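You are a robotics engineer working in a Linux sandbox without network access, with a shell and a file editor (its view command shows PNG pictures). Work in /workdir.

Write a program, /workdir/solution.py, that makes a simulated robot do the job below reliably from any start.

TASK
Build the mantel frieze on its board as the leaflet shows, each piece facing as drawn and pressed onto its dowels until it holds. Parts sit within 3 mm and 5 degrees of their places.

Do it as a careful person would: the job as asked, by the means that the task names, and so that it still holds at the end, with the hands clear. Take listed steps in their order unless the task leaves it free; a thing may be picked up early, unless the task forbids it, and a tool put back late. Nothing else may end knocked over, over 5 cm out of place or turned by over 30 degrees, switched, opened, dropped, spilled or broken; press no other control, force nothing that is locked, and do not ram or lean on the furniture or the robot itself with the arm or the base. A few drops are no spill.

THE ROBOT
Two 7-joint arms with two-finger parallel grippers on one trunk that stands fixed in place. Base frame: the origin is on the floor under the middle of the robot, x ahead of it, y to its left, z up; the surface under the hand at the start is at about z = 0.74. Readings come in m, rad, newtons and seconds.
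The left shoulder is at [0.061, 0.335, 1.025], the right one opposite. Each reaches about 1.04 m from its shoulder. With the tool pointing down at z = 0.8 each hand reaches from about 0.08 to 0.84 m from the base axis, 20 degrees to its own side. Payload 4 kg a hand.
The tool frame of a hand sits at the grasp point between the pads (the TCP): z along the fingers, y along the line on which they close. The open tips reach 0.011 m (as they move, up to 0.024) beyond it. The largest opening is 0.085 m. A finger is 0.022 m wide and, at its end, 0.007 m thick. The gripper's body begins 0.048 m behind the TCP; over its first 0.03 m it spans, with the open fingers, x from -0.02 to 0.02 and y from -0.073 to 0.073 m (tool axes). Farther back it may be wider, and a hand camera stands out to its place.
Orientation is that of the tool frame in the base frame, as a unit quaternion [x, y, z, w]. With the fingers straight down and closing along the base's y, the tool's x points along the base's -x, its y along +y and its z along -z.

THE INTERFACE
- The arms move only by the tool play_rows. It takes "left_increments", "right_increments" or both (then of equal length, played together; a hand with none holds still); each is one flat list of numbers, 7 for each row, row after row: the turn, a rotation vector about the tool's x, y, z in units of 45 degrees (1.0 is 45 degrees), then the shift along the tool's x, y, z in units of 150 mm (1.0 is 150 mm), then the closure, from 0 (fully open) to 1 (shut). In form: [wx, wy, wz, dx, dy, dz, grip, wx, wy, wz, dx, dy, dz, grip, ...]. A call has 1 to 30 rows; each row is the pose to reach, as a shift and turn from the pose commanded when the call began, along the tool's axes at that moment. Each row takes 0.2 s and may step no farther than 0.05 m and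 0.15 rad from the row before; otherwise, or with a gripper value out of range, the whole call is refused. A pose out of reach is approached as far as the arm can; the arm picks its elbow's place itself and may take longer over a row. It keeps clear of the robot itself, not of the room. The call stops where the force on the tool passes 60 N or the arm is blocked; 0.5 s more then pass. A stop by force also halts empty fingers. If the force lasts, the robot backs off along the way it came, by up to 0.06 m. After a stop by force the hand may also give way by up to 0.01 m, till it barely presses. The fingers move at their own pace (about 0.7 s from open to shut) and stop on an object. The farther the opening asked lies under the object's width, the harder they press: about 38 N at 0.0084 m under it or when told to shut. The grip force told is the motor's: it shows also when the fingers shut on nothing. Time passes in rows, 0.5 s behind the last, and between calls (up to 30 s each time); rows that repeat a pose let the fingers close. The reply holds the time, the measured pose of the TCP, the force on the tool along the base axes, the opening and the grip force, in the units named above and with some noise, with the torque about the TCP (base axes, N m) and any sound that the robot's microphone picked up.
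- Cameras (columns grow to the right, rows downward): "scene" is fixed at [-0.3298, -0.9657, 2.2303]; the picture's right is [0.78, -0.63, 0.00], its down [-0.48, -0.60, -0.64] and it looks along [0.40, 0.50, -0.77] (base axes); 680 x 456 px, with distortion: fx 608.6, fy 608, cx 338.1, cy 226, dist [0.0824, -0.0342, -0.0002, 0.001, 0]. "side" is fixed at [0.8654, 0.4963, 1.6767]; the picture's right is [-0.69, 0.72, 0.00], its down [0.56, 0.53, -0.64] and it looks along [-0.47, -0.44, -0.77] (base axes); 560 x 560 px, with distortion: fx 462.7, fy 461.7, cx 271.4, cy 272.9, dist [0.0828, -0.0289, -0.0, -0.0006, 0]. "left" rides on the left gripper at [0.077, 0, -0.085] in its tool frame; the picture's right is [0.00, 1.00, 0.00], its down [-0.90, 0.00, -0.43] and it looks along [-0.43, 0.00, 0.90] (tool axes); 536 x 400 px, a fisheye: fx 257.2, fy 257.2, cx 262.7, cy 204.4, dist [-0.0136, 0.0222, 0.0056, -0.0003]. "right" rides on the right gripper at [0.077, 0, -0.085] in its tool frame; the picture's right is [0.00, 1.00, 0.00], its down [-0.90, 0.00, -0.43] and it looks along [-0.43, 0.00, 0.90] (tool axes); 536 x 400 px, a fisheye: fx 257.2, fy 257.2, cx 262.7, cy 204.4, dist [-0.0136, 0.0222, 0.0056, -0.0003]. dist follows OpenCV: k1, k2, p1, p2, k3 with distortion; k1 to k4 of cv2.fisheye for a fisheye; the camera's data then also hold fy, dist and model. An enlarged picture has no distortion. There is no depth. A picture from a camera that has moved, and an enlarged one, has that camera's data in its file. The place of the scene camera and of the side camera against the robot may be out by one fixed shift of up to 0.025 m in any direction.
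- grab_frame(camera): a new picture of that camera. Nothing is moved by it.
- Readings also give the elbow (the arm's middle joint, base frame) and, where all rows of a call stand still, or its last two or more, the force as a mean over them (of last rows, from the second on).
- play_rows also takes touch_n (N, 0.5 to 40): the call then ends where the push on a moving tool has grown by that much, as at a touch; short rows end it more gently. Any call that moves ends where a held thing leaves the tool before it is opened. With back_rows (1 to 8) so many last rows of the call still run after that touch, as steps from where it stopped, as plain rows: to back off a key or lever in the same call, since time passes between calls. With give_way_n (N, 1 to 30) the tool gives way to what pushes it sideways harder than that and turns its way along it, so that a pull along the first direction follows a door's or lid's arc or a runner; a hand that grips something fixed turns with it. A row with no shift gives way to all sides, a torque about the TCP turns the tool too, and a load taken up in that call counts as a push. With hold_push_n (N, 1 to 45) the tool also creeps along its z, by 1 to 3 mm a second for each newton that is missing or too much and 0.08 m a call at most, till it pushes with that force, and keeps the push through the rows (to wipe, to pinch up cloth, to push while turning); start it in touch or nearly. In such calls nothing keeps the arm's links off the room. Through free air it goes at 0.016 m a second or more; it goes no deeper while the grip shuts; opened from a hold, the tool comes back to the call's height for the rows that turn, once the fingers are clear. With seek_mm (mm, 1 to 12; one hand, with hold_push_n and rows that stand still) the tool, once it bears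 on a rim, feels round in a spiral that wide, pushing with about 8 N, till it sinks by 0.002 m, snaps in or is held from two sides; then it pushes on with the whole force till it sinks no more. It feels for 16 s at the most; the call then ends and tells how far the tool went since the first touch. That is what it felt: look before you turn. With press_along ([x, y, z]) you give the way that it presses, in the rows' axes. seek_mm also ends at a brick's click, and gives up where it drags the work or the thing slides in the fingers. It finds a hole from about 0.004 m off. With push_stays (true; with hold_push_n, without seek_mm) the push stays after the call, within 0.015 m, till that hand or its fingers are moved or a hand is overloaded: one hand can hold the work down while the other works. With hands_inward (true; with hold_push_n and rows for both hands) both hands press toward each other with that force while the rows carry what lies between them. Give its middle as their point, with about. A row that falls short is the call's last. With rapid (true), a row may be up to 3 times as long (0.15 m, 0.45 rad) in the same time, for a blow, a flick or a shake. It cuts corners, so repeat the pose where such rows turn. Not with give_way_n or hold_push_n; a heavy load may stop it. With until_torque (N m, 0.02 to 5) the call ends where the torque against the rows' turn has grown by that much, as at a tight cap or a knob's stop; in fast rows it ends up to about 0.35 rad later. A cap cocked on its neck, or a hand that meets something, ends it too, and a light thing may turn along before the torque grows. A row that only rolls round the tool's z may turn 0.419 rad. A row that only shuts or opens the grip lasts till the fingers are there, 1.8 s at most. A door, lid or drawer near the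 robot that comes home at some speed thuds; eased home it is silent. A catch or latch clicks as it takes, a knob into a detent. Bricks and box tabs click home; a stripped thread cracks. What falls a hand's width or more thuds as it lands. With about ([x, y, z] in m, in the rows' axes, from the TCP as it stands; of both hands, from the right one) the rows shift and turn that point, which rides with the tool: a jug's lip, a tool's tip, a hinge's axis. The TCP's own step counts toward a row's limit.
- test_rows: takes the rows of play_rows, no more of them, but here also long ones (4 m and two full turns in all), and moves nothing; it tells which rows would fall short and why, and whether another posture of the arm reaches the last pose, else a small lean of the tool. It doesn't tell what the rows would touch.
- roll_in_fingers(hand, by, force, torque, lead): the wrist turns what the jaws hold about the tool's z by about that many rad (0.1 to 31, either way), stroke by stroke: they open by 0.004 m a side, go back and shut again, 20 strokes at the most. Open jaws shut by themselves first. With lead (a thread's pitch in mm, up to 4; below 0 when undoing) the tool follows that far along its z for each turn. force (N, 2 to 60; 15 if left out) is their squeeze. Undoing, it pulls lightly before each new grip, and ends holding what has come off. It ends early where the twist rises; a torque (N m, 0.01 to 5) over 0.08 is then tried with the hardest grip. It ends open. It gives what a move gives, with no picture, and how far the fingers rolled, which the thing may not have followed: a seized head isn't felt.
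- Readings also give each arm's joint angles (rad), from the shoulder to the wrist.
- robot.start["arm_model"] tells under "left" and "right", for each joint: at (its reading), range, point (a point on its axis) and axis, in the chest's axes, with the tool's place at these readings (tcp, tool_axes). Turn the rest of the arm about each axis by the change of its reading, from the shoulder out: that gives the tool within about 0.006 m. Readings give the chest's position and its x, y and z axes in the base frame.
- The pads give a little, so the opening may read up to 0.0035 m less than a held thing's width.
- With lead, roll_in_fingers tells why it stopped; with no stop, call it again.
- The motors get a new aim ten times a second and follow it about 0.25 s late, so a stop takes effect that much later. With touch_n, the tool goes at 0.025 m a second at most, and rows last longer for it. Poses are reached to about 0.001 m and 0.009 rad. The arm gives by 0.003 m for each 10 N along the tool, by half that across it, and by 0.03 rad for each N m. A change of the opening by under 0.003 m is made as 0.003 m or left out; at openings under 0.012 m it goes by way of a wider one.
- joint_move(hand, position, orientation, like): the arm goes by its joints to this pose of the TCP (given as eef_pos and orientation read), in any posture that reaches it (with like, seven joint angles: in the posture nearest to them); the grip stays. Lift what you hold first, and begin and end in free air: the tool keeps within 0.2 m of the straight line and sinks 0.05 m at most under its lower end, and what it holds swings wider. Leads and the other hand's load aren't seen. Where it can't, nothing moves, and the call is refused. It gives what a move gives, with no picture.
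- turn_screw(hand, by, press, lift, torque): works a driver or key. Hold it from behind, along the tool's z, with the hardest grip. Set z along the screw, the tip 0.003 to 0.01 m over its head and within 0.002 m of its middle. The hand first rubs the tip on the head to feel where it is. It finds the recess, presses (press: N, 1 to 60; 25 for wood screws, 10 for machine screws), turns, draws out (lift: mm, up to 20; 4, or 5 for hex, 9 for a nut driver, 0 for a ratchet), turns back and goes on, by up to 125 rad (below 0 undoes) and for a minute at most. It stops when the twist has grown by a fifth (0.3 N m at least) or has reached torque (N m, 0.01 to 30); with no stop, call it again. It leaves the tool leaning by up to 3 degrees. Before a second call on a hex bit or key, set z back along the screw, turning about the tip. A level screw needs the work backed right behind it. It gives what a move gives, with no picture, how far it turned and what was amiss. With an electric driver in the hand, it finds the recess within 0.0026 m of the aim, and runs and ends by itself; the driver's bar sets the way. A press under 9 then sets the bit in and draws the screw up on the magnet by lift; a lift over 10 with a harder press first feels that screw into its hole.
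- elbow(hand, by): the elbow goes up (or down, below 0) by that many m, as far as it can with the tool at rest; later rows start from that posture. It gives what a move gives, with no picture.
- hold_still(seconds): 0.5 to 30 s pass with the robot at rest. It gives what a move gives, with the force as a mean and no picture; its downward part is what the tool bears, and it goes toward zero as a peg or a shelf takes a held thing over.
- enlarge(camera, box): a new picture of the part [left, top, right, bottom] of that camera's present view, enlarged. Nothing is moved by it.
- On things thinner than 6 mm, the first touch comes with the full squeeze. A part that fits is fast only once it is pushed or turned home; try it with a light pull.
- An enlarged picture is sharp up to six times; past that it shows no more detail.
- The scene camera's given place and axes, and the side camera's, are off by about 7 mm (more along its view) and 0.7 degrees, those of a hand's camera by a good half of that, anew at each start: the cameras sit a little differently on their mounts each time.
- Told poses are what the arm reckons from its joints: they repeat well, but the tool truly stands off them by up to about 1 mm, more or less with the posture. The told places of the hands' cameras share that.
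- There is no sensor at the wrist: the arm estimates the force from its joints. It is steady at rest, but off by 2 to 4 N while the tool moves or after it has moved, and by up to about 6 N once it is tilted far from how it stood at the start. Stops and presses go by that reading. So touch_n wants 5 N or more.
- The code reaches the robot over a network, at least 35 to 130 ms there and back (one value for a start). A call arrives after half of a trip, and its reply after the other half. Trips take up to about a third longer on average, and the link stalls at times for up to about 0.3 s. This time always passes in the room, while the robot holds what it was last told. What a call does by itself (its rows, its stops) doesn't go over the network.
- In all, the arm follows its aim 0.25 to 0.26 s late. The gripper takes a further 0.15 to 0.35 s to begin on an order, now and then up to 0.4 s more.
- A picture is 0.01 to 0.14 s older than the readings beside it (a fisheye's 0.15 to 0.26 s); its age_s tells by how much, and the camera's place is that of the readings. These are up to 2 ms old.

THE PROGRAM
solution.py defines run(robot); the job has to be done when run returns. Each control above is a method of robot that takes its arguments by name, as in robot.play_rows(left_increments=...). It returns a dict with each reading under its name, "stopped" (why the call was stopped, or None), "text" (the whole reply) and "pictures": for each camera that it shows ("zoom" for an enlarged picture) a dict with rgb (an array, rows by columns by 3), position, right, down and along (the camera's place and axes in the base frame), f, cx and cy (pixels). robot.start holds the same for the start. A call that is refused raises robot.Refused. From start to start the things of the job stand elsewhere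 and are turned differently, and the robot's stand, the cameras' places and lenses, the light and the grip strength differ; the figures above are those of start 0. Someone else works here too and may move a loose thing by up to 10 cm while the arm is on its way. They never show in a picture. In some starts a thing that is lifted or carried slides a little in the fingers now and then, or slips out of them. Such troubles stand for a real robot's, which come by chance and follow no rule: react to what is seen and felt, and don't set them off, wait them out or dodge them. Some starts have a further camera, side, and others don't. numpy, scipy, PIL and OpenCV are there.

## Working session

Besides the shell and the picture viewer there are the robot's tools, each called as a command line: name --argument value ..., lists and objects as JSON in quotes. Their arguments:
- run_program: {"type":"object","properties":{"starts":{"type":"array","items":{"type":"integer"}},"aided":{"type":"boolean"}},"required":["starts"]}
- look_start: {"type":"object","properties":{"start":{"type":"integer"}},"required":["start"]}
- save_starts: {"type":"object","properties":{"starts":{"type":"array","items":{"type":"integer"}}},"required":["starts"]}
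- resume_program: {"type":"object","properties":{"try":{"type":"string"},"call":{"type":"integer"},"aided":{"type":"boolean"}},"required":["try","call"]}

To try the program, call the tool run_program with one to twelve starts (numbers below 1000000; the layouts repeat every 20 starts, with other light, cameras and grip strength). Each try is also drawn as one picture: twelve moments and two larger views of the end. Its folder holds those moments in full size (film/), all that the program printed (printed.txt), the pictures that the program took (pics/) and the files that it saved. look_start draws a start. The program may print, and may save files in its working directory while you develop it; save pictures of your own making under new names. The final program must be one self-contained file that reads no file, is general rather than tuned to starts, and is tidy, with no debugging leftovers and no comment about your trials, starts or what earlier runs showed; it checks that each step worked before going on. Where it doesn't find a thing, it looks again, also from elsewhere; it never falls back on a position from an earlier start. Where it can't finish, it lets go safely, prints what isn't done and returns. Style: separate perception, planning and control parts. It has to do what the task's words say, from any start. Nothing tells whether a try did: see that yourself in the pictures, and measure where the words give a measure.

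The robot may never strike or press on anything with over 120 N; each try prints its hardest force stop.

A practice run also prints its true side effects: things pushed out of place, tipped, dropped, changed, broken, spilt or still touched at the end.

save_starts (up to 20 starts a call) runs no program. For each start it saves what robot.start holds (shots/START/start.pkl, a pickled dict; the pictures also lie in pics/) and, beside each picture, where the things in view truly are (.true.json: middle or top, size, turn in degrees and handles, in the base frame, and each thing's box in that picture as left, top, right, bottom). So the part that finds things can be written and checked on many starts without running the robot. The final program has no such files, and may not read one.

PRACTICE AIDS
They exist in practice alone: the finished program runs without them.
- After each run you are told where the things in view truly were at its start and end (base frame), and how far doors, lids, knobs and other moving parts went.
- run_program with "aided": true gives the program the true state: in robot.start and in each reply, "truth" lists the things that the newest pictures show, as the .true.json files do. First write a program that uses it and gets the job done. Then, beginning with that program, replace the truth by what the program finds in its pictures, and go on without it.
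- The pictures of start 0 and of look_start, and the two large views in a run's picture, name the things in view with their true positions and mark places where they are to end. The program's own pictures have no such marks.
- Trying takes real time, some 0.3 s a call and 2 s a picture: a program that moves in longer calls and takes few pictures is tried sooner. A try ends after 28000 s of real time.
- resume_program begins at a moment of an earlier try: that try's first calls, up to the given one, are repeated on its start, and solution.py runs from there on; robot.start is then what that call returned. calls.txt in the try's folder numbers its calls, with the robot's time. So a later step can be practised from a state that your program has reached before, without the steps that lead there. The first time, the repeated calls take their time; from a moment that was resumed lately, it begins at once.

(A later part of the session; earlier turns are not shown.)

```bash
cd /workdir && cat src/70_job.py | sed -n 1,420p
```

```text
# ======================================================================================
# Control, part 2: moving about, and looking
# ======================================================================================

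class Scout:
    """Moves the hands through free air, and uses their cameras to learn the scene."""

    SURVEY = ((0.40, 0.47, 0, -8), (0.40, 0.18, 0, -8),         # the camera's x and y; yaw, pitch
              (0.66, 0.10, 180, -12), (0.66, 0.50, 180, -12))
    SURVEY_HEIGHT = 1.16
    WIDE = box_corners((-0.75, -1.0, 1), (0.75, 0.55, 1))        # in the camera's frame
    CALIBRATION = ((170, 0, 0.11), (80, -15, 0.13), (0, 0, 0.13),    # yaw, pitch; y on the board
                   (0, -25, 0.03), (0, 22, 0.05))
    SLANT = 1.1     # of the line of sight to a strip's end or side
    EASY_POSTURE = (-0.8, 0.4, 0.0, 1.9, 0.0, 1.1, 0.0)

    def __init__(self, body, scene, planner):
        self.body, self.scene, self.planner = body, scene, planner

    def go(self, arm, goal, tolerance=5 * MM):
        arrived = self.body.play(arm, self.planner.route(arm, goal) + [goal] * 2)
        miss = to_twist(inverse(goal) @ arm.pose)
        if not arrived or max(np.linalg.norm(miss[:3]), 0.1 * np.linalg.norm(miss[3:])) > tolerance:
            self.planner.failures.append((arm, goal))
            raise Setback(f"the {arm.name} hand did not get to its pose")

    def park(self, arm):
        if np.linalg.norm(arm.aim[:3, 3] - arm.home[:3, 3]) > 0.03:
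            self.go(arm, arm.home, 0.03)

    def make_ready(self, arm):
        """Clear the other arm out of the way, and unwind this one if its shoulder has flipped."""
        if not self.body.other(arm).load:
            self.park(self.body.other(arm))
        if not arm.load and (np.abs(arm.joints[[0, 2]]).max() > 2.2 or arm.joints[1] < -0.3):
            self.park(arm)
            self.body.change_posture(arm, self.EASY_POSTURE)

    def take_viewpoint(self, arms, target, distance, sight=-EZ, **wishes):
        """Bring the camera of the arm that suits best to look at the target; returns that arm."""
        for reach in distance * np.array([1, 1.4, 2]):
            choices = [(*self.planner.viewpoint(arm, target, reach, sight, **wishes), arm) for arm in arms]
            _, tool, arm = min(choices, key=lambda choice: choice[0])
            if tool is not None:
                self.make_ready(arm)
                self.go(arm, tool, 0.02)
                return arm
        raise Setback("there is no pose to look from")

    def look_at(self, target, distance, field, sight=-EZ, **wishes):
        """A picture of the field, which is a set of points round the target."""
        return self.body.look(self.take_viewpoint(self.body.arms, target, distance, sight, **wishes), field)

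    def survey(self, nudge):
        """Wide pictures of the whole table, as {arm: views}."""
        views = {arm: [] for arm in self.body.arms}
        for arm in self.body.arms:
            self.make_ready(arm)
            arm.opening = MAX_OPENING       # shut fingers would hide the middle of the picture
            for x, y, yaw, pitch in self.SURVEY:
                tool = hand_pose((0, 0, 0), yaw * DEG, pitch * DEG)
                tool[:3, 3] = np.add((x, y * arm.side, self.SURVEY_HEIGHT), nudge) - (tool @ arm.mount)[:3, 3]
                self.go(arm, arm.reach.pulled_in(tool), 0.03)
                views[arm].append(self.body.look_ahead(arm, self.WIDE, 4 * MM))
            change = table_warmth(views[arm])
            arm.table_warmth += change
            for view in views[arm]:
                view.warmth -= change
        return views

    def calibrate(self, arm):
        """Find how the camera truly sits on the hand, from pictures of the board's dowels."""
        views, fits = [], []
        for yaw, pitch, y in self.CALIBRATION:
            board = self.scene.board
            target = board[:3, 3] + EY * y * arm.side
            attitude = hand_pose((0, 0, 0), yaw * DEG * arm.side, pitch * DEG)
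            self.take_viewpoint([arm], target, 0.21, attitude[:3, :3] @ CLEAR_SIGHT, attitude=attitude)
            view = self.body.look(arm, target + box_corners((-0.1, -0.1, 0), (0.1, 0.1, 0)))
            fit = fit_board(view, [board] if fits else [board, board @ turn(EZ, np.pi)])
            if fit:
                views.append(view)
                fits.append(fit)
                self.scene.board = shift(*board[:3, 3]) @ turn(EZ, heading(fit.pose))
        if len(fits) < 4:
            raise Setback("the board's dowels did not show")
        mount, board, scatter = solve_mount(views, fits, arm.mount, self.scene.board)
        if scatter > 2:
            raise Setback("the pictures of the board did not agree")
        arm.mount, arm.board = mount, board

    def take_bearings(self, nudge):
        """Learn the whole scene; the nudge shifts the survey's viewpoints."""
        scene, survey = self.scene, self.survey(nudge)
        views = [view for arm_views in survey.values() for view in arm_views]
        overview = Overview(views, scene.table_height)
        scene.board = overview.board()
        if scene.board is None:
            raise Setback("the board was not found")
        scene.stand = overview.stand(scene.board)
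        if not scene.stand:
            raise Setback("the leaflet's stand was not found")
        for arm in self.body.arms[::-1]:
            self.calibrate(arm)
            for view in survey[arm]:
                view.camera = view.tool @ arm.mount
        middle = np.mean([arm.board[:3, 3] for arm in self.body.arms], 0)
        scene.board = shift(*middle) @ turn(EZ, heading(arm.board))
        scene.table_height = middle[2] - BOARD_THICKNESS * MM
        overview = Overview(views, scene.table_height)
        scene.table_outline = overview.table_outline()
        scene.stand = overview.stand(scene.board) or scene.stand
        refresh(scene, views, scene.table_outline.min(0), scene.table_outline.max(0))

    def survey_again(self, nudge):
        scene, views = self.scene, [view for arm_views in self.survey(nudge).values() for view in arm_views]
        doubted = [piece for piece in scene.loose if scene.surplus(piece.kind) > 0]
        refresh(scene, views, scene.table_outline.min(0), scene.table_outline.max(0), doubted)
        scene.blocked, scene.is_stale = [], False

    def whole_view(self, piece, border=0.025):
        """A picture of the piece with a border round it, and the corners of that field."""
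        corners = apply(piece.pose, box_corners(piece.kind.low - border, piece.kind.high + border))
        if piece.kind.is_long:
            return self.look_at(piece.middle, 0.275 + border, corners, wide=piece.pose[:3, 1]), corners
        return self.look_at(piece.middle, 0.175 + border, corners), corners

    def easiest(self, spots):
        """Points, each with the level direction it faces, in order of how easy they are to look at."""
        def effort(spot):
            point, sight = spot[0], -EZ - self.SLANT * spot[1]
            return min(self.planner.viewpoint(arm, point, 0.19, sight)[0] for arm in self.body.arms)

        return sorted(spots, key=effort)

    def look_aslant(self, point, outward):
        field = point + box_corners((-0.035,) * 3, (0.035,) * 3)
        return self.look_at(point, 0.19, field, -EZ - self.SLANT * outward)

    def ends(self, strip):
        along = unit(strip.pose[:3, 1] * (1, 1, 0))
        return self.easiest([(strip.middle + way * strip.kind.high[1], way) for way in (along, -along)])

    def find_holes(self, band, view):
        """Learn which face of the band has the holes: from the view at hand, or else from its sides."""
        if read_holes(self.scene, view, band):
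            return
        along, across = band.pose[:3, 1], unit(np.cross(EZ, band.pose[:3, 1]))
        spots = [(band.middle + y * MM * along, way) for _, y in BAND.holes for way in (across, -across)]
        for spot in self.easiest(spots):
            if read_holes(self.scene, self.look_aslant(*spot), band):
                return

    def read_strip(self, strip, view):
        """Learn which strip this is, how it lies and which way it faces."""
        for end in self.ends(strip):
            if read_profile(self.scene, strip, self.look_aslant(*end), [view]) > 0.9:
                break
        if strip.kind is BAND:
            self.find_holes(strip, view)

    def inspect(self, piece):
        """Identify a piece on the table anew from close by; returns what is found in its stead."""
        scene, (view, corners) = self.scene, self.whole_view(piece)
        low, high = corners.min(0)[:2] - 0.03, corners.max(0)[:2] + 0.03
        found = refresh(scene, [view], low, high, [piece])
        found = [new for new in found if new.distance_to(piece.middle) < 0.01]
        for new in found:
            if new.kind.is_long:
                self.read_strip(new, view)
            new.inspected = True
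        if any(scene.surplus(kind) < 0 for kind in scene.wanted(True)):
            refresh(scene, [view], low, high)       # two strips side by side may have been taken for one
        return [new for new in found if new in scene.pieces]

    def look_round(self, point, radius, sights):
        """Pictures, along each of these lines of sight, of the table round this point."""
        point = np.r_[point[:2], self.scene.table_height + 0.012]
        field = point + box_corners((-radius, -radius, 0), (radius, radius, 0))
        return [self.look_at(point, 2 * radius, field, sight) for sight in sights]

    def seek(self, lost):
        """Look for a piece that has been moved, or has fallen, near where it was."""
        self.scene.forget([lost])
        if lost.kind.is_long:
            self.seek_strip(lost)
        else:
            views = self.look_round(lost.middle, 0.15, [(0, 0.35, -1), (0.35, 0, -1), (0, -0.35, -1)])
            search(self.scene, views, lost.kind, lost.middle, 0.15)

    def seek_strip(self, lost):
        """A strip that does not lie free on the table is made out from one of its ends."""
        scene, kind = self.scene, lost.kind
        lost.pose = kind.settled(lost.pose, scene.table_height)
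        view, corners = self.whole_view(lost, 0.08)
        found = refresh(scene, [view], corners.min(0)[:2], corners.max(0)[:2])
        strips = [piece for piece in found if piece.kind.is_long]
        if any(gap_round(scene, piece) > 5 * MM for piece in strips):
            return
        scene.forget(found)
        guesses = filter(None, [along_fresh_edge(scene, view, lost), (strips or [lost])[0]])
        for end, outward in (end for guess in guesses for end in self.ends(guess)):
            views = self.look_round(end, 0.11, [-EZ - ahead * outward + aside * np.cross(EZ, outward)
                                                for ahead, aside in ((0.3, 0.35), (0.8, 0), (0.3, -0.35))])
            piece = add_fallen(scene, views, kind, end, outward)
            if piece:
                break
        else:
            scene.pieces += strips
            return
        if piece.askew:
            views.append(self.whole_view(piece)[0])
            rough, piece.pose = piece.pose, fit_freely(scene, views, piece, 4 * MM, end).pose
            if not is_possible(scene, piece):
                piece.pose = rough
            if kind is BAND:
                self.find_holes(piece, views[-1])

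    def search_further(self, kind):
        """Look for a piece that the scene lacks: each step of this generator looks somewhere else."""
        yield self.survey_again((0.03, 0, -0.02))
        for x, y in ((0.04, 0), (-0.06, 0), (-0.16, 0)) if kind.is_long else ((0, 0.17), (0, 0), (0, -0.17)):
            yield self.seek(Piece(kind, self.scene.board @ shift(x, y)))
        yield self.survey_again((-0.03, 0.04, -0.04))

    def candidates(self, kind):
        """The likeliest loose pieces of this kind, or else those that may have been taken for another."""
        loose = sorted(self.scene.loose, key=lambda piece: -piece.score)
        return ([piece for piece in loose if piece.kind is kind][:len(self.scene.free_slots(kind))]
                or [piece for piece in loose if piece.kind.is_long == kind.is_long
                    and self.scene.surplus(piece.kind) > 0 and not piece.inspected and not piece.askew])

    def find(self, kind, near):
        """A loose piece of this kind that has just been seen from close by, or None."""
        searches = self.search_further(kind)
        for _ in range(30):
            if not self.candidates(kind) and not any(self.candidates(kind) for _ in searches):
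                break
            piece = min(self.candidates(kind),
                        key=lambda piece: (not piece.askew, np.linalg.norm(piece.middle - near)))
            if piece.askew and piece.inspected:
                piece.inspected = False     # whatever is done next may shift it
                return piece
            found = [] if piece.askew else self.inspect(piece)
            for new in found:
                if new.kind is kind:
                    return new
            if not found:
                self.seek(piece)
        return None

    def review(self):
        """Look the frieze over; returns the pieces that the pictures do not show in their places."""
        scene, views = self.scene, []
        for y, sight in ((0.14, (0.45, -0.5, -1)), (0, (-0.15, 0, -1)), (-0.14, (0.45, 0.5, -1))):
            target = apply(scene.board, (0, y, 0.02))
            field = target + box_corners((-0.1, -0.1, 0), (0.1, 0.1, 0))
            views.append(tied_to_board(scene, self.look_at(target, 0.22, field, sight), scene.board, target))
        return [piece for piece in scene.placed if not is_in_place(scene, views, piece)]


# ======================================================================================
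# Control, part 3: handling one piece
# ======================================================================================

class Handler:
    """Picks a piece up, sets it down or onto its dowels, and presses it home."""

    CLOSE = box_corners((-0.7, -0.65, 1), (0.7, 0.65, 1))        # in the camera's frame
    HOVER = 35 * MM
    OVER_DOWELS = (DOWEL_HEIGHT + 2.5) * MM
    SEATED = 3.5 * MM           # a piece that has dropped onto its dowels stands lower than this
    ASIDE = 2.5 * MM            # a piece comes down this much farther from its neighbours
    GIVE = 0.15 * MM            # by this much the hand gives way to each newton from the side
    PRESS_FORCE = 42.0

    def __init__(self, body, scene, planner, scout):
        self.body, self.scene, self.planner, self.scout = body, scene, planner, scout

    def over(self, tool):
        """The pose that the fingers come down from: above, and square to the line they close on."""
        return shift(*self.HOVER * unit(EZ - tool[2, 1] * tool[:3, 1])) @ tool

    def approach(self, arm, tool, width):
        self.scout.make_ready(arm)
        arm.opening = min(width + FINGER_SLACK, MAX_OPENING)
        self.scout.go(arm, self.over(tool))

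    def grasp(self, arm, piece, tool, width):
        self.body.glide(arm, tool, step=0.005, touch_n=9)
        if np.linalg.norm(arm.pose[:3, 3] - tool[:3, 3]) > 3 * MM:
            self.planner.failures.append((arm, tool))
            raise Setback(f"the fingers met something on their way to the {piece.kind.name}")
        self.body.set_fingers(arm, 0.0)
        if not -3.5 * MM < arm.width - width < 2 * MM:
            self.planner.failures.append((arm, tool))
            raise Setback(f"the fingers did not close on the {piece.kind.name} as they should")
        arm.load, arm.hold, arm.load_width = piece, inverse(piece.pose) @ tool, width

    def check_load(self, arm):
        arm.load.pose = arm.pose @ inverse(arm.hold)
        if arm.width < arm.load_width - 4.5 * MM:
            raise Setback(f"the {arm.load.kind.name} slipped in the fingers")

    def reach_for(self, move):
        """Bring the open fingers just over the piece, by a last look at it; returns the pose to grip in."""
        arm, piece = move.arm, move.piece
        grip = inverse(piece.pose) @ move.start @ move.hold
        self.approach(arm, piece.pose @ grip, move.width)
        if not track(self.scene, self.body.look_ahead(arm, self.CLOSE), piece):
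            raise Setback(f"the {piece.kind.name} is not where it was")
        piece.pose = piece.pose @ grip @ inverse(move.hold)
        self.body.glide(arm, self.over(piece.pose @ move.hold), rest=0)
        return piece.pose @ move.hold

    def pick(self, move):
        arm, piece = move.arm, move.piece
        self.grasp(arm, piece, self.reach_for(move), move.width)
        piece.askew = False
        self.body.glide(arm, shift(z=self.HOVER) @ arm.aim, step=0.012, rest=0)
        self.check_load(arm)

    def ease_off(self, arm):
        """Take back the part of a downward move that only loaded the arm."""
        overtravel = arm.pose[2, 3] - arm.aim[2, 3]
        if overtravel > 1.5 * MM:
            self.body.glide(arm, shift(z=overtravel - 0.5 * MM) @ arm.aim, rest=0)

    def release(self, arm):
        """Open the fingers a little, and draw them up off the piece."""
        arm.load = None
        self.body.set_fingers(arm, arm.width + FINGER_SLACK)
        self.body.glide(arm, self.over(arm.aim), step=0.012, rest=0)

    def sight_load(self, arm, at_board, observer=None, may_have_slid=False):
        """Measure the load's pose, and the board's beside it; returns the arm's own view."""
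        scene, piece = self.scene, arm.load
        self.check_load(arm)
        views = [self.body.look_ahead(arm, self.CLOSE)]
        tool = views[0].tool
        if at_board:
            scene.set_board(board_in_view(scene, views[0], arm.board, piece.middle))
        if observer:
            end = piece.middle + piece.pose[:3, 1] * 0.19 * np.sign(piece.pose[1, 1] * observer.side)
            view = self.body.look(observer, end + box_corners((-0.06, -0.06, -0.05), (0.06, 0.06, 0.03)))
            views.append(tied_to_board(scene, view, observer.board, end))
        fit = locate_held(scene, views, piece, tool, may_have_slid)
        if fit.support < FOUND and not may_have_slid:
            fit = locate_held(scene, views, piece, tool, True)
        if fit.support < FOUND:
            raise Setback(f"the {piece.kind.name} does not lie in the fingers as it should")
        piece.pose, arm.hold = fit.pose, inverse(fit.pose) @ tool
        return views[0]

    def carry(self, arm, goal):
        self.scout.go(arm, goal @ arm.hold)
        self.check_load(arm)

    def shift_load(self, arm, goal, **options):
        """A short move that takes the load from its measured pose to the goal."""
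        self.body.glide(arm, goal @ inverse(arm.load.pose) @ arm.aim, step=0.008, **options)
        self.check_load(arm)

    def set_down(self, arm, goal):
        piece = arm.load
        self.carry(arm, shift(z=self.HOVER) @ goal)
        self.sight_load(arm, False, may_have_slid=True)
        self.shift_load(arm, shift(z=self.HOVER) @ goal, rest=0)
        self.shift_load(arm, shift(z=-1 * MM) @ goal, touch_n=8)
        if piece.middle[2] - apply(goal, piece.kind.middle)[2] > 5 * MM:
            self.scene.blocked.append((goal, piece.kind.boxes))
            self.scene.is_stale = True
            raise Setback(f"something is in the way under the {piece.kind.name}")
        piece.pose = shift(*(piece.middle - apply(goal, piece.kind.middle))[:2]) @ goal
        self.release(arm)

    def pass_on(self, move):
        """Carry the load to where the other hand takes it, and draw back."""
        giver, taker, piece = move.arm, move.onward.arm, move.piece
        self.carry(giver, move.goal)
        self.sight_load(giver, False, may_have_slid=True)
        tool = piece.pose @ move.onward.hold
        self.scout.make_ready(taker)
        taker.opening = min(move.onward.width + FINGER_SLACK, MAX_OPENING)
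        self.scout.go(taker, tool @ STAND_OFF)
        try:
            self.body.glide(taker, tool @ shift(z=-self.HOVER), rest=0)
            self.grasp(taker, piece, tool, move.onward.width)
        finally:
            idle = giver if taker.load else taker
            idle.load = None
            self.body.set_fingers(idle, max(idle.opening, idle.width + FINGER_SLACK))
            self.body.glide(idle, idle.aim @ STAND_OFF, step=0.012)
        self.scout.park(giver)

    def empty(self, arm):
        """Get rid of whatever is between the fingers: a load is left on a free part of the table."""
        piece = arm.load
        if piece:
            self.body.set_fingers(arm, 0.0)
            piece.pose = arm.pose @ inverse(arm.hold)
            if arm.width > 6 * MM:
                self.scout.make_ready(arm)
                goal = self.planner.resting_place(arm)
                if goal is not None:
                    self.scout.go(arm, shift(z=self.HOVER) @ goal @ arm.hold, 0.01)
                self.body.glide(arm, shift(z=-self.HOVER - 0.015) @ arm.aim, step=0.005, touch_n=7)
                piece.pose = arm.pose @ inverse(arm.hold)
            arm.load = None
        if arm.opening == 0 and arm.width > 3 * MM:
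            self.release(arm)

    def hole_offsets(self, piece, place):
        """How far the piece's holes stand from where they would be at that place, in its axes."""
        holes = np.c_[piece.kind.holes * MM, np.zeros(len(piece.kind.holes))]
        return apply(inverse(place) @ piece.pose, holes) - holes

    def line_up(self, arm, goal, observer):
        """Bring the holes of the load, which has just been sighted, to where they are at the goal."""
        for _ in range(3):
```

```bash
cd /workdir && sed -n 420,700p src/70_job.py; cat hooks.py; cat t71.py t73.py
```

```text
        for _ in range(3):
            self.shift_load(arm, goal)
            if not observer:
                return
            self.sight_load(arm, True, observer)
            if np.abs(self.hole_offsets(arm.load, goal)[:, :2]).max() < 0.6 * MM:
                return

    def slide_on(self, arm, goal):
        """Lower the load onto its dowels.  Where it sticks, give way to the side and wriggle it."""
        tare, tool = arm.force, shift(z=-1 * MM) @ goal @ inverse(arm.load.pose) @ arm.aim
        self.body.glide(arm, tool, step=0.008, touch_n=14, pressing=True)
        for radius in (0.5 * MM, 1.0 * MM):
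            height = arm.pose[2, 3] - tool[2, 3]
            if height < self.SEATED + 1 * MM:
                break
            middle = shift(*(arm.force - tare)[:2] * self.GIVE, max(height - 6.5 * MM, 0)) @ tool
            wriggle = [shift(*point) @ middle for point in circle(radius, 6)]
            self.body.play(arm, [middle, *wriggle, middle, middle], pressing=True)
        self.ease_off(arm)
        self.check_load(arm)

    def insert(self, move):
        """Bring the load over its dowels by eye, and slide it onto them."""
        scene, arm, piece = self.scene, move.arm, move.arm.load
        kind, place = piece.kind, inverse(scene.board) @ move.goal

        def over(height, aside=0.0):
            return scene.board @ shift(x=aside * kind.away, z=height) @ place

        beside = [other.kind.high[2] for other in scene.placed if abs(other.slot[0, 3] - place[0, 3]) < 0.045]
        clear = max(beside, default=DOWEL_HEIGHT * MM) + 0.014
        self.carry(arm, over(clear, self.ASIDE))
        observer = self.body.other(arm) if kind.is_long else None
        if observer:
            end = apply(over(0.02), (0, 0.2 * observer.side * np.sign(move.goal[1, 1]), 0))
            self.scout.take_viewpoint([observer], end, 0.19, (0.3 * -kind.away, -0.6 * observer.side, -1))
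        self.sight_load(arm, True, observer, may_have_slid=True)
        self.shift_load(arm, over(clear, self.ASIDE), rest=0)
        self.shift_load(arm, over(self.OVER_DOWELS, self.ASIDE), touch_n=10)
        if self.hole_offsets(piece, over(self.OVER_DOWELS))[:, 2].min() > 5 * MM:
            raise Setback(f"the {kind.name} met something on its way down to the dowels")
        self.sight_load(arm, True, observer)
        self.body.snapped = False
        for _ in range(4):
            if self.planner.clearance(arm, over(0)[None])[0] < -0.5 * MM:
                raise Setback(f"the {kind.name} has slid too far in the fingers")
            self.line_up(arm, over(self.OVER_DOWELS), observer)
            self.slide_on(arm, over(0))
            if self.is_seated(arm, place, observer) or not self.draw_off(arm, place, observer):
                break
        else:
            self.planner.failures.append((arm, over(0) @ arm.hold))
            raise Setback(f"the {kind.name} does not go onto its dowels")
        piece.slot, piece.pose = move.slot, scene.board @ move.slot
        self.release(arm)

    def is_seated(self, arm, place, observer):
        """Whether the load sits low on the dowels of this place on the board."""
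        if self.body.snapped:
            return True
        self.sight_load(arm, True, observer)
        offsets = np.abs(self.hole_offsets(arm.load, self.scene.board @ place)).max(0)
        return self.body.snapped or (offsets[2] < self.SEATED and offsets[:2].max() < 4 * MM)

    def draw_off(self, arm, place, observer):
        """Raise the load just clear of its dowels.  If it clings to them, lower it and return False."""
        height = self.hole_offsets(arm.load, self.scene.board @ place)[:, 2].min()
        self.body.glide(arm, shift(z=np.clip(self.OVER_DOWELS - height, 2 * MM, 6 * MM)) @ arm.aim)
        view = self.sight_load(arm, True, observer)
        height = self.hole_offsets(arm.load, self.scene.board @ place)[:, 2].min()
        rise = board_rise(self.scene, view, arm.board, arm.load.middle, height)
        clings = rise > 2.5 * MM or height - rise < self.SEATED
        if clings:
            self.body.glide(arm, shift(z=-max(rise, 0)) @ arm.pose, step=0.002, pressing=True)
        return not clings

    def point_at(self, arm, tool):
        """Shut the fingers in free air, and bring them just over this pose."""
        self.scout.make_ready(arm)
        if arm.opening > 0:
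            self.body.glide(arm, self.planner.clear_above(arm), rest=0)
            self.body.set_fingers(arm, 0.0)
        self.scout.go(arm, shift(z=0.008) @ tool)

    def pull(self, move):
        """Pinch a piece that cannot be lifted where it lies, and slide it over the table."""
        arm, way = move.arm, move.goal @ inverse(move.start)
        self.body.glide(arm, self.reach_for(move), step=0.005, touch_n=9)
        self.body.set_fingers(arm, 0.0)
        self.body.glide(arm, shift(z=2 * MM) @ way @ arm.aim, step=0.005, touch_n=20)
        move.piece.pose = arm.pose @ inverse(move.hold)
        self.body.set_fingers(arm, move.width + FINGER_SLACK)
        self.body.glide(arm, self.over(arm.aim), step=0.008)

    def drag(self, piece):
        """Bear lightly on a piece that cannot be gripped where it lies, and slide it over the table."""
        choice = self.planner.drag(piece)
        if choice is None:
            raise Setback(f"there is no way to bring the {piece.kind.name} to its place")
        arm, tool, way = choice
        self.point_at(arm, tool)
        self.body.glide(arm, shift(z=-0.008) @ tool, step=0.004, touch_n=6)
        bearing = shift(z=-2.5 * MM) @ arm.pose
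        stroke = straight(bearing, way @ bearing, 0.006)
        self.body.play(arm, [bearing, bearing, *stroke, stroke[-1]], pressing=True)
        self.body.glide(arm, shift(z=self.HOVER) @ arm.aim, step=0.012)
        piece.pose = way @ piece.pose

    def push(self, arm, tool):
        """Bear down at this pose with growing force; True if the piece is heard or felt to be home."""
        body = self.body
        body.glide(arm, shift(z=4 * MM) @ tool)
        tare, force = arm.force, np.zeros(3)
        lean_on = np.array([0, 0, -3.0 * MM])
        while body.glide(arm, shift(*lean_on) @ tool, step=0.004, pressing=True) and not body.snapped:
            force = arm.force - tare
            if force[2] > self.PRESS_FORCE or lean_on[2] < -0.04:
                break
            deeper = np.clip((self.PRESS_FORCE + 3 - force[2]) * 0.4, 2, 5) * MM
            lean_on += np.r_[force[:2] * self.GIVE, -deeper]
        is_down = force[2] > self.PRESS_FORCE and abs(arm.pose[2, 3] - tool[2, 3]) < 2.5 * MM
        body.glide(arm, shift(z=0.012) @ tool, step=0.01, rest=1)
        return is_down or body.snapped

    def press(self, piece):
        """Press a piece that sits on its dowels: in the middle, and if need be toward its ends."""
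        reach = 0.8 * np.abs(piece.kind.holes).max(0) * MM
        is_home = []
        for offset in (0 * reach, reach, -reach):
            choice = None if self.body.snapped else self.planner.press_pose(piece, offset)
            if choice:
                self.point_at(*choice)
                is_home.append(self.push(*choice))
        piece.holds = self.body.snapped or any(is_home[-1:])
        if not piece.holds:
            piece.slot = None
            raise Setback(f"the {piece.kind.name} does not go home")


# ======================================================================================
# The job
# ======================================================================================

class Job:
    """Works through the leaflet, one step at a time, and recovers from setbacks."""

    PATIENCE = 30       # steps for one piece

    def __init__(self, robot):
        self.body, self.scene = Body(robot), Scene()
        self.planner = Planner(self.scene, self.body.arms)
        self.scout = Scout(self.body, self.scene, self.planner)
        self.handler = Handler(self.body, self.scene, self.planner, self.scout)
        self.focus = np.array([0.5, 0.0, 0.75])     # where a piece was last taken or left
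        self.piece = None                           # the piece in work
        self.failed_picks = 0                       # in a row

    def missing(self):
        """The kinds of the pieces that do not yet hold on the board, in the leaflet's order."""
        done = [piece.kind for piece in self.scene.pieces if piece.holds]
        return [kind for kind in LEAFLET_ORDER for _ in range(len(kind.slots) - done.count(kind))]

    def move_one(self, kind):
        """Bring a piece of this kind onto its dowels or one stage nearer to them, or make room for it."""
        piece = self.scout.find(kind, self.focus)
        if piece is None:
            raise GiveUp(f"no {kind.name} is to be found")
        self.focus = piece.middle
        move = self.planner.next_move(piece) or self.planner.handover(piece) or self.make_room(piece)
        if move is None or self.failed_picks >= 4:
            self.piece, self.failed_picks = piece, 0
            self.dislodge(piece)
            return
        self.piece = move.piece
        self.failed_picks += 1
        self.handler.pick(move)
        self.failed_picks = 0
        if move.onward:
            self.handler.pass_on(move)
            move = move.onward
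        if move.slot is None:
            self.handler.set_down(move.arm, move.goal)
            self.focus = piece.middle
        else:
            self.handler.insert(move)

    def make_room(self, piece):
        """A move that takes a neighbour away from a piece that the fingers cannot get at, or None."""
        for neighbour in self.planner.crowding(piece):
            for other in [neighbour] if neighbour.askew else self.scout.inspect(neighbour):
                move = self.planner.move_aside(other, piece)
                if move:
                    return move
        return None

    def dislodge(self, piece):
        """Slide a piece that cannot be picked up where it lies."""
        move = self.planner.pull(piece)
        if move:
            self.handler.pull(move)
        else:
            self.handler.drag(piece)

    def recover(self):
        """After a setback: empty the hands, and look for the piece that was in work."""
        for arm in self.body.arms:
            self.handler.empty(arm)
        piece, self.piece = self.piece, None
        if piece and piece.slot is None:
            self.focus = piece.middle
            self.scout.seek(piece)

    def step(self, attempt):
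        unpressed = [piece for piece in self.scene.placed if not piece.holds]
        if self.scene.table_outline is None:
            self.scout.take_bearings(np.array([0.02, 0.02, -0.01]) * (attempt % 4))
        elif unpressed:
            self.piece = unpressed[0]
            self.handler.press(self.piece)
        elif self.scene.is_stale:
            self.scout.survey_again((0, 0, 0))
        else:
            self.move_one(self.missing()[0])
        self.piece = None

    def fit_next(self):
        """Work on until one more piece holds."""
        count, trouble = len(self.missing()), None
        for attempt in range(self.PATIENCE):
            try:
                if trouble:
                    self.recover()
                self.step(attempt)
                trouble = None
            except TROUBLES as setback:
                trouble = setback
            if len(self.missing()) < count:
                return
        raise GiveUp(trouble or f"the {self.missing()[0].name} gets no nearer to its place")

    def build(self):
        """Fit every piece, look the whole over, and tell how it stands."""
        while self.missing():
            self.fit_next()
        try:
            doubted = ", ".join(piece.kind.name for piece in self.scout.review())
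        except TROUBLES as setback:
            return f"Every piece was pressed home, but a last look failed: {setback}."
        if doubted:
            return f"Every piece was pressed home, but a last look did not show these in place: {doubted}."
        return "The frieze is built: every piece holds, and is seen in its place."

    def clear_hands(self):
        for arm in sorted(self.body.arms, key=lambda arm: arm.load is None):
            for _ in range(3):
                try:
                    self.handler.empty(arm)
                    self.scout.park(arm)
                    break
                except TROUBLES as setback:
                    print(f"While clearing the hands: {setback}.")


def run(robot):
    job = Job(robot)
    try:
        print(job.build())
    except GiveUp as reason:
        missing = ", ".join(kind.name for kind in job.missing())
        print(f"Not finished: {reason}. Still to be fitted: {missing}.")
    job.clear_hands()


# ---------------- development only ----------------
import pickle,time,os,traceback
np.set_printoptions(precision=4,suppress=True,linewidth=170)
def tw(T): return ' '.join(f'{v:.1f}' for v in to_twist(T)*[1e3,1e3,1e3,57.3,57.3,57.3])
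class Counter:
    def __init__(s,robot): s.r=robot; s.n=0; s.start=robot.start; s.Refused=robot.Refused; s.last=robot.start; s.truth=None
    def __getattr__(s,k):
        def f(**a):
            r=getattr(s.r,k)(**a); s.n+=1
            if 'time' in r and 'left_eef_pos' in r: s.last=r
            if r.get('stopped') or r.get('heard'): log('   !',str(r.get('stopped')).replace('the force on the tool changed by as much as was asked; the commanded pose now lies on the row\'s line, as far along as the tool got','touch'),r.get('heard'))
            if k=='joint_move': log('   joint_move',a['hand'],r[a['hand']+'_joint angles'])
            return r
        return f
T0=time.time(); ROBOT=None; VIEWS=[]
def log(*a):
    with open('log.txt','a') as f: print(f'[{ROBOT.n} {ROBOT.last["time"]:.0f}s {time.time()-T0:.0f}]',*a,file=f)
def hook(owner,name,after=None,before=None):
    old=owner[name] if isinstance(owner,dict) else getattr(owner,name)
    def new(*a,**k):
        if before: before(*a,**k)
        r=old(*a,**k)
        if after: after(r,*a,**k)
        return r
    owner.__setitem__(name,new) if isinstance(owner,dict) else setattr(owner,name,new)
G=globals()
def ki(k): return LEAFLET_ORDER.index(k)
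def rest_i(p): return [i for i,r in enumerate(p.kind.rests) if any(np.allclose(r@s,p.kind.nearest_rest(p.pose)) for s in p.kind.symmetries)][0]
def pname(p): return f'{p.kind.name[:4]}{rest_i(p)}({p.middle[0]:.3f},{p.middle[1]:.3f},{heading(p.pose@inverse(p.kind.nearest_rest(p.pose)))/DEG:.0f}) {p.score:.2f}'+(f' ASKEW z{p.middle[2]:.3f} up{p.pose[2,:3].round(2)}' if p.askew else '')
def state(job):
    sc=job.scene
    return dict(scene=(sc.table_height,sc.table_outline,sc.board,sc.stand),focus=job.focus,
        pieces=[(ki(p.kind),p.pose,p.score,None if p.slot is None else [i for i,s in enumerate(p.kind.slots) if s is p.slot][0],p.holds,p.inspected,p.askew) for p in sc.pieces],
        arms=[{k:v for k,v in a.__dict__.items() if k not in('reach','load','lens','home')} for a in job.body.arms])
def restore(job,st):
    sc=job.scene; sc.table_height,sc.table_outline,sc.board,sc.stand=st['scene']; job.focus=st['focus']
    for k,T,score,slot,holds,insp,*rest in st['pieces']:
        p=Piece(LEAFLET_ORDER[k],T,score); p.slot=None if slot is None else p.kind.slots[slot]; p.holds,p.inspected=holds,insp; p.askew=bool(rest and rest[0]); sc.pieces.append(p)
    for a,d in zip(job.body.arms,st['arms']): d.pop('home',0); a.__dict__.update(d)
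def on_look(v,body,arm,*a,**k):
    v.call=ROBOT.n; VIEWS.append(dict(call=ROBOT.n,arm=arm.name,state=state(JOB),camera=v.camera,tool=v.tool,f=v.f,cx=v.centre[0],cy=v.centre[1],jpg=cv2.imencode('.png',v.rgb,[cv2.IMWRITE_PNG_COMPRESSION,1])[1],load=[JOB.scene.pieces.index(x.load) if x.load else None for x in body.arms]))
    with open('views.pkl','ab') as f: pickle.dump(VIEWS.pop(),f)
hook(Body,'look',on_look)
hook(G,'solve_mount',lambda r,views,fits,m,b: log('mount',tw(inverse(m)@r[0]),'board',tw(r[1]),f'rms {r[2]:.2f}',[len(f.matches[0].points)//2 for f in fits]))
hook(G,'refresh',lambda r,sc,*a,**k: log('refresh',[sum(p.kind is k for p in sc.loose) for k in LEAFLET_ORDER],', '.join(map(pname,r))))
LAST={}
hook(G,'along_fresh_edge',lambda r,*a: log('fresh edge',r and pname(r)))
hook(G,'read_profile',lambda r,sc,p,*a: log('profile',pname(p),f'share {r:.2f}'))
hook(G,'read_holes',lambda r,sc,v,p: log('holes',v.call,r,pname(p),'was',LAST['was']),lambda sc,v,p: LAST.update(was=pname(p)))
hook(G,'fit_on_table',lambda r,*a,**k: LAST.update(fit=r))
hook(G,'fit_freely',lambda r,*a,**k: LAST.update(fit=r))
hook(G,'search_window',lambda r,sc,maps,kind,c,*a: log('  window',c,r and f'{r.support:.2f} {r.evidence:.3f} {tw(r.pose)}'))
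hook(G,'add_fallen',lambda r,sc,views,kind,point,outward=EY: log('SEARCH',[v.call for v in views],ki(kind),tuple(point.round(3).tolist()),tuple(outward.round(2).tolist()),'->',r and pname(r)))
hook(G,'track',lambda r,sc,v,p: log('track',r,f'{LAST["fit"].support:.2f}',tw(inverse(LAST['p'])@LAST['fit'].pose)),lambda sc,v,p: LAST.update(p=p.pose))
hook(G,'board_in_view',lambda r,sc,v,guess,focus,*a,**k: LAST.update(b=LAST.get('b','')+' B '+tw(shift(*-focus)@r@inverse(guess)@shift(*focus))))
def on_held(r,sc,views,p,tool,search):
    d=inverse(sc.board)@r.pose; s=min(p.kind.slots,key=lambda s:abs(s[1,3]-d[1,3])); d=min((inverse(s)@d@y for y in p.kind.symmetries),key=lambda d:abs(heading(d)))
    slide=inverse(tool)@r.pose@inverse(p.pose)@tool
    if np.linalg.norm(slide[:3,3])>3*MM or turn_between(np.eye(4),slide)>3.5*DEG: SLIDES.append(ROBOT.n)
    log(f'  held {r.support:.2f} slide',tw(slide),'| at',tw(d),'|',LAST.pop('b',''))
hook(G,'locate_held',on_held)
hook(Planner,'next_move',lambda m,pl,p: m and log(f'MOVE {p.kind.name} {m.arm.name} w{m.width*1e3:.0f} tilt {tilt_of(m.start@m.hold)/DEG:.0f}/{tilt_of(m.goal@m.hold)/DEG:.0f}', 'to',m.goal[:3,3].round(3),'slot' if m.slot is not None else 'stage','q',m.arm.joints[:3]))
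def on_play(r,body,arm,path,pressing=False,**k):
    m=to_twist(inverse(path[-1])@arm.pose)
    if r and not pressing and len(path)>6 and (np.linalg.norm(m[:3])>4*MM or np.linalg.norm(m[3:])>2*DEG):
        log('   MISS',arm.name,tw(inverse(path[-1])@arm.pose),'goal',path[-1][:3,3],'z',path[-1][:3,2],'x',path[-1][:3,0],'post',np.array(arm.reach.posture(path[-1])),'q',arm.joints,ROBOT.last['text'][:220].replace('\n',' | '))
hook(Body,'play',on_play)
def on_glide(r,body,arm,path,pressing=False,**k):
    if pressing and len(path)>1: LAST['push']=LAST.get('push','')+f' {arm.pose[2,3]*1e3:.1f}:{arm.force[0]:.0f},{arm.force[1]:.0f},{arm.force[2]:.0f}'
hook(Body,'play',on_glide)
hook(Handler,'push',lambda r,h,arm,tool: log('  push',h.body.snapped,arm.name,f'tilt {tilt_of(tool)/DEG:.0f} z0 {tool[2,3]*1e3:.1f}',LAST.pop('push','')))
hook(Handler,'slide_on',lambda r,h,arm,goal: log('  slide',LAST['push'].count(':')>1 and (STUCK.append(ROBOT.n) or 'STUCK') or '',LAST.pop('push','')),lambda h,arm,goal: LAST.pop('push',''))
hook(G,'board_rise',lambda r,*a: (log(f'  board rise {r*1e3:.1f}'),SETBACKS.append((ROBOT.n,f'redo {r*1e3:.0f}'))))
hook(Planner,'move_aside',lambda m,pl,p,c: log('ASIDE',pname(p),m and (m.arm.name,m.goal[:3,3].round(3),round(heading(m.goal)/DEG))))
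STUCK=[]
hook(G,'fit_shape',lambda r,*a,**k: LAST.update(shape=r))
hook(G,'is_in_place',lambda r,sc,v,p: log('  review',r,p.kind.name[:4],round(p.slot[1,3],2),f"{LAST['shape'].support:.2f} {sum(m.length for m in LAST['shape'].matches):.2f}",tw(inverse(p.pose)@LAST['shape'].pose)))
hook(Planner,'drag',lambda r,pl,p: (log('DRAG',pname(p),r and (r[0].name,tw(r[1]),tw(r[2]))),SETBACKS.append((ROBOT.n,'drag'))))
hook(Planner,'pull',lambda m,pl,p: (log('PULL',pname(p),m and (m.arm.name,tw(m.hold),tw(m.goal@inverse(m.start)))),m and SETBACKS.append((ROBOT.n,'pull'))))
hook(Handler,'pull',lambda r,h,m: log('  pulled',pname(m.piece)))
hook(Handler,'drag',lambda r,h,p: log('  dragged',LAST.pop('push','')))
hook(Planner,'handover',lambda m,pl,p: log('HANDOVER',pname(p),m and (m.arm.name,f'w{m.width*1e3:.0f}/{m.onward.width*1e3:.0f}',tw(m.goal),'holds',tw(m.hold),'|',tw(m.onward.hold),'to',tw(m.onward.goal))))
hook(Handler,'grasp',lambda r,h,arm,*a: h.body.other(arm).load and log('  both hold',arm.width,arm.force,h.body.other(arm).force))
hook(Handler,'release',before=lambda h,arm: log('  release',LAST.pop('push','')))
hook(Handler,'pick',lambda r,h,m: log(f'  picked w{m.arm.width*1e3:.1f}',m.arm.force))
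def checkpoint(job,kind):
    pickle.dump(state(job),open(f'state{ROBOT.n}.pkl','wb')); log('== checkpoint',kind.name)
hook(Job,'move_one',before=checkpoint)
hook(Scout,'take_bearings',lambda r,s,*a: SETBACKS.append(''.join(str(sum(p.kind is k for p in s.scene.loose)) for k in LEAFLET_ORDER)))
hook(Scout,'survey_again',lambda r,s,*a: SETBACKS.append((ROBOT.n,'survey')))
SETBACKS=[]; SLIDES=[]
def short(t): return t.replace('the ','').replace(' of fingers','')[:60]
hook(Setback,'__init__',lambda r,s,*a: (log('SETBACK',*a,[round(x.width*1e3,1) for x in JOB.body.arms]),SETBACKS.append((ROBOT.n,short(str(a[0]))))))
hook(GiveUp,'__init__',lambda r,s,*a: (log('GIVEUP',*a),SETBACKS.append((ROBOT.n,'GIVEUP',short(str(a[0]))))))
def guarded(old):
    def new(*a,**k):
        try: return old(*a,**k)
        except (ValueError,IndexError,cv2.error) as e: log(traceback.format_exc()); SETBACKS.append((ROBOT.n,'CRASH',repr(e))); raise
    return new
Job.step=guarded(Job.step); Job.recover=guarded(Job.recover)
PATIENCE=None; SEEK=None; RESUME=None; DROPS=0; DROP_KINDS=range(7); STOP=None; TIMES=1; ROLL=(0,0); WHEN=(0.2,1)
def dropping_carry(self,arm,goal,old=Handler.carry):
    k=ki(arm.load.kind); key=('dropped',len(self.scene.placed))
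    if k in DROP_KINDS and RNG.random()<DROPS and LAST.get(key,0)<TIMES and np.abs((inverse(self.scene.board)@goal)[:2,3]).max()<0.2 and abs((inverse(self.scene.board)@goal)[0,3])<0.085 and goal[2,2]>0.99:
        LAST[key]=LAST.get(key,0)+1
        path=self.planner.route(arm,goal@arm.hold); n=max(2,int(len(path)*RNG.uniform(*WHEN)))
        if ROLL[1]:
            self.body.play(arm,path[:n]); P=arm.aim@inverse(arm.hold); m=apply(P,arm.load.kind.middle); a=RNG.uniform(*ROLL)*DEG*RNG.choice([-1,1])
            R=shift(*m)@turn(P[:3,1],a)@shift(*-m)@arm.aim; low=Boxes([(np.eye(4),hand_boxes(arm.width+0.02))]).lowest(R[None])[0]
            R=shift(z=max(0,self.scene.table_height+0.06-low))@R; self.body.glide(arm,R); path=[R]*8; n=4
        self.body.play(arm,path[:max(n-3,1)]); piece,arm.load=arm.load,None
        part=path[max(n-3,1):n+3]; part=straight(arm.aim,part[0],0.045)+part[1:]; rows=np.reshape(arm.rows(part),(-1,7)); rows[1:,6]=max(0,1-(arm.width+0.02)/MAX_OPENING)
        self.body._move(arm,part[-1],False,'play_rows',**{arm.name+'_increments':rows.ravel().tolist()})
        piece.pose=part[-2 if len(part)>1 else -1]@inverse(arm.hold); arm.opening=arm.width+0.008; self.body.glide(arm,shift(z=0.03)@arm.aim)
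        raise Setback('TEST DROP '+piece.kind.name[:4])
    old(self,arm,goal)
def on_route(rows,pl,arm,goal):
    body=Boxes([(np.eye(4),hand_boxes(arm.width))]+([(inverse(arm.hold),arm.load.kind.boxes)] if arm.load else []))
    g=body.gaps(np.array(rows),pl.scene.obstacles(arm.load),0.01)
    if g.min()<0.002: log('   ROUTE gap',(g*1e3).round().astype(int)); SETBACKS.append((ROBOT.n,f'gap {g.min()*1e3:.0f}')) if g[2:-2].size and g[2:-2].min()<0 else 0
hook(Planner,'route',on_route)
Handler.carry=dropping_carry
def run(robot):
    global ROBOT,JOB,RNG
    ROBOT=Counter(robot); RNG=np.random.default_rng()
    if RESUME:
        first=pickle.load(open(f'/workdir/runs/{RESUME[0]}/start.pkl','rb')); ROBOT.start=first; ROBOT.n=RESUME[1]
    pickle.dump(dict(ROBOT.start),open('start.pkl','wb'))
    JOB=Job(ROBOT)
    if RESUME: restore(JOB,pickle.load(open(f'/workdir/runs/{RESUME[0]}/state{RESUME[1]}.pkl','rb')))
    if PATIENCE: Job.PATIENCE=PATIENCE
    if STOP: JOB.missing=lambda old=JOB.missing: old() if len(old())>18-STOP else []
    try:
        if SEEK: JOB.scout.seek(Piece(LEAFLET_ORDER[SEEK[0]],shift(*SEEK[1:3],0.74)@turn(EZ,SEEK[3]*DEG)))
        try: SETBACKS.append(JOB.build().replace('The frieze is built: every piece holds, and is seen in its place.','OK'))
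        except GiveUp: pass
        JOB.clear_hands()
    except Exception as e: print(traceback.format_exc()[-2500:]); SETBACKS.append(('CRASH',repr(e)))
    print(f'{time.time()-T0:.0f}s END',sum(p.holds for p in JOB.scene.pieces),'hold;',SETBACKS,'slides',SLIDES,'stuck',STUCK)
from rv import *
import re
def seconds(run):
    out=[]; k=0
    for l in open(f'runs/{run}/log.txt'):
        m=re.search(r'MOVE (\w+)',l)
        if m: kind=m[1]; k=0
        m=re.search(r'\[(\d+).*held ([\d.]+)',l)
        if m:
            k+=1
            if k==2 and ' B ' in l and kind in('grooved','rosette','toothed','tall'): out.append(int(m[1]))
    return out
for run in sys.argv[1:]:
    R=load_run(run); n=0
    for c in seconds(run):
        d=R[c]; v=view_from(d); sc=scene_from(d['state']); i=[x for x in d['load'] if x is not None][0]; p=sc.pieces[i]
        sc.set_board(board_in_view(sc,v,v.arm['board'],p.middle))
        a=locate_held(sc,[v],p,v.tool,False); t=time.time(); b=locate_held(sc,[v],p,v.tool,True); t=time.time()-t
        diff=to_twist(inverse(a.pose)@b.pose); n+=1
        if np.abs(diff[:3]).max()>0.7*MM or np.abs(diff[3:]).max()>1.5*DEG: print(run,c,p.kind.name,f'{a.support:.2f} {b.support:.2f}',tw(inverse(a.pose)@b.pose),f'{t:.1f}s',flush=True)
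    print(run,'done',n,flush=True)
from rv import *
import re
def firsts(run):
    out=[]; k=0
    for l in open(f'runs/{run}/log.txt'):
        m=re.search(r'MOVE (\w+)',l)
        if m: kind=m[1]; k=0
        m=re.search(r'\[(\d+).*held ([\d.]+) slide (.*?) \|',l)
        if m:
            k+=1; s=np.array(m[3].split(),float)
            if k==1 and kind in('grooved','rosette','toothed','tall') and (np.abs(s).max()>2.5 or float(m[2])<dict(grooved=.5,rosette=.45,toothed=.55,tall=.62)[kind]): out.append(int(m[1]))
    return out
def grid(sc,v,p):
    tool=v.tool; held=inverse(tool)@p.pose
    ab=lambda a: shift(z=0.012)@turn(EY,a*DEG)@shift(z=-0.012)
    bl=sc.blockers(sc.near(p,0.08)); spread=[3*MM,.8*MM,3*MM,.01,.06,.015]
    F=[fit_shape([v],p.kind.shape,tool@shift(x*MM,0,z*MM)@ab(a)@held,spread,(10,6,4,3),tool,bl,500) for x in(-8,-4,0,4,8) for z in range(-4,29,4) for a in(-24,-16,-8,0,8,16,24)]
    return max(F,key=lambda f:f.support)
def sl(v,p,f): 
    t=to_twist(shift(z=-0.012)@inverse(v.tool)@f.pose@inverse(p.pose)@v.tool@shift(z=0.012)); return f'{f.support:.2f} ({t[0]*1e3:.0f},{t[2]*1e3:.0f},{t[4]/DEG:.0f}deg)'
for run in sys.argv[1:]:
    run=run.split('/')[-1]; C=firsts(run)
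    if not C: continue
    R=load_run(run)
    for c in C:
        d=R[c]; v=view_from(d); sc=scene_from(d['state']); i=[x for x in d['load'] if x is not None][0]; p=sc.pieces[i]
        a=locate_held(sc,[v],p,v.tool,False); b=locate_held(sc,[v],p,v.tool,True); g=grid(sc,v,p)
        print(run,c,p.kind.name[:5],'narrow',sl(v,p,a),'wide',sl(v,p,b),'grid',sl(v,p,g),flush=True)
```

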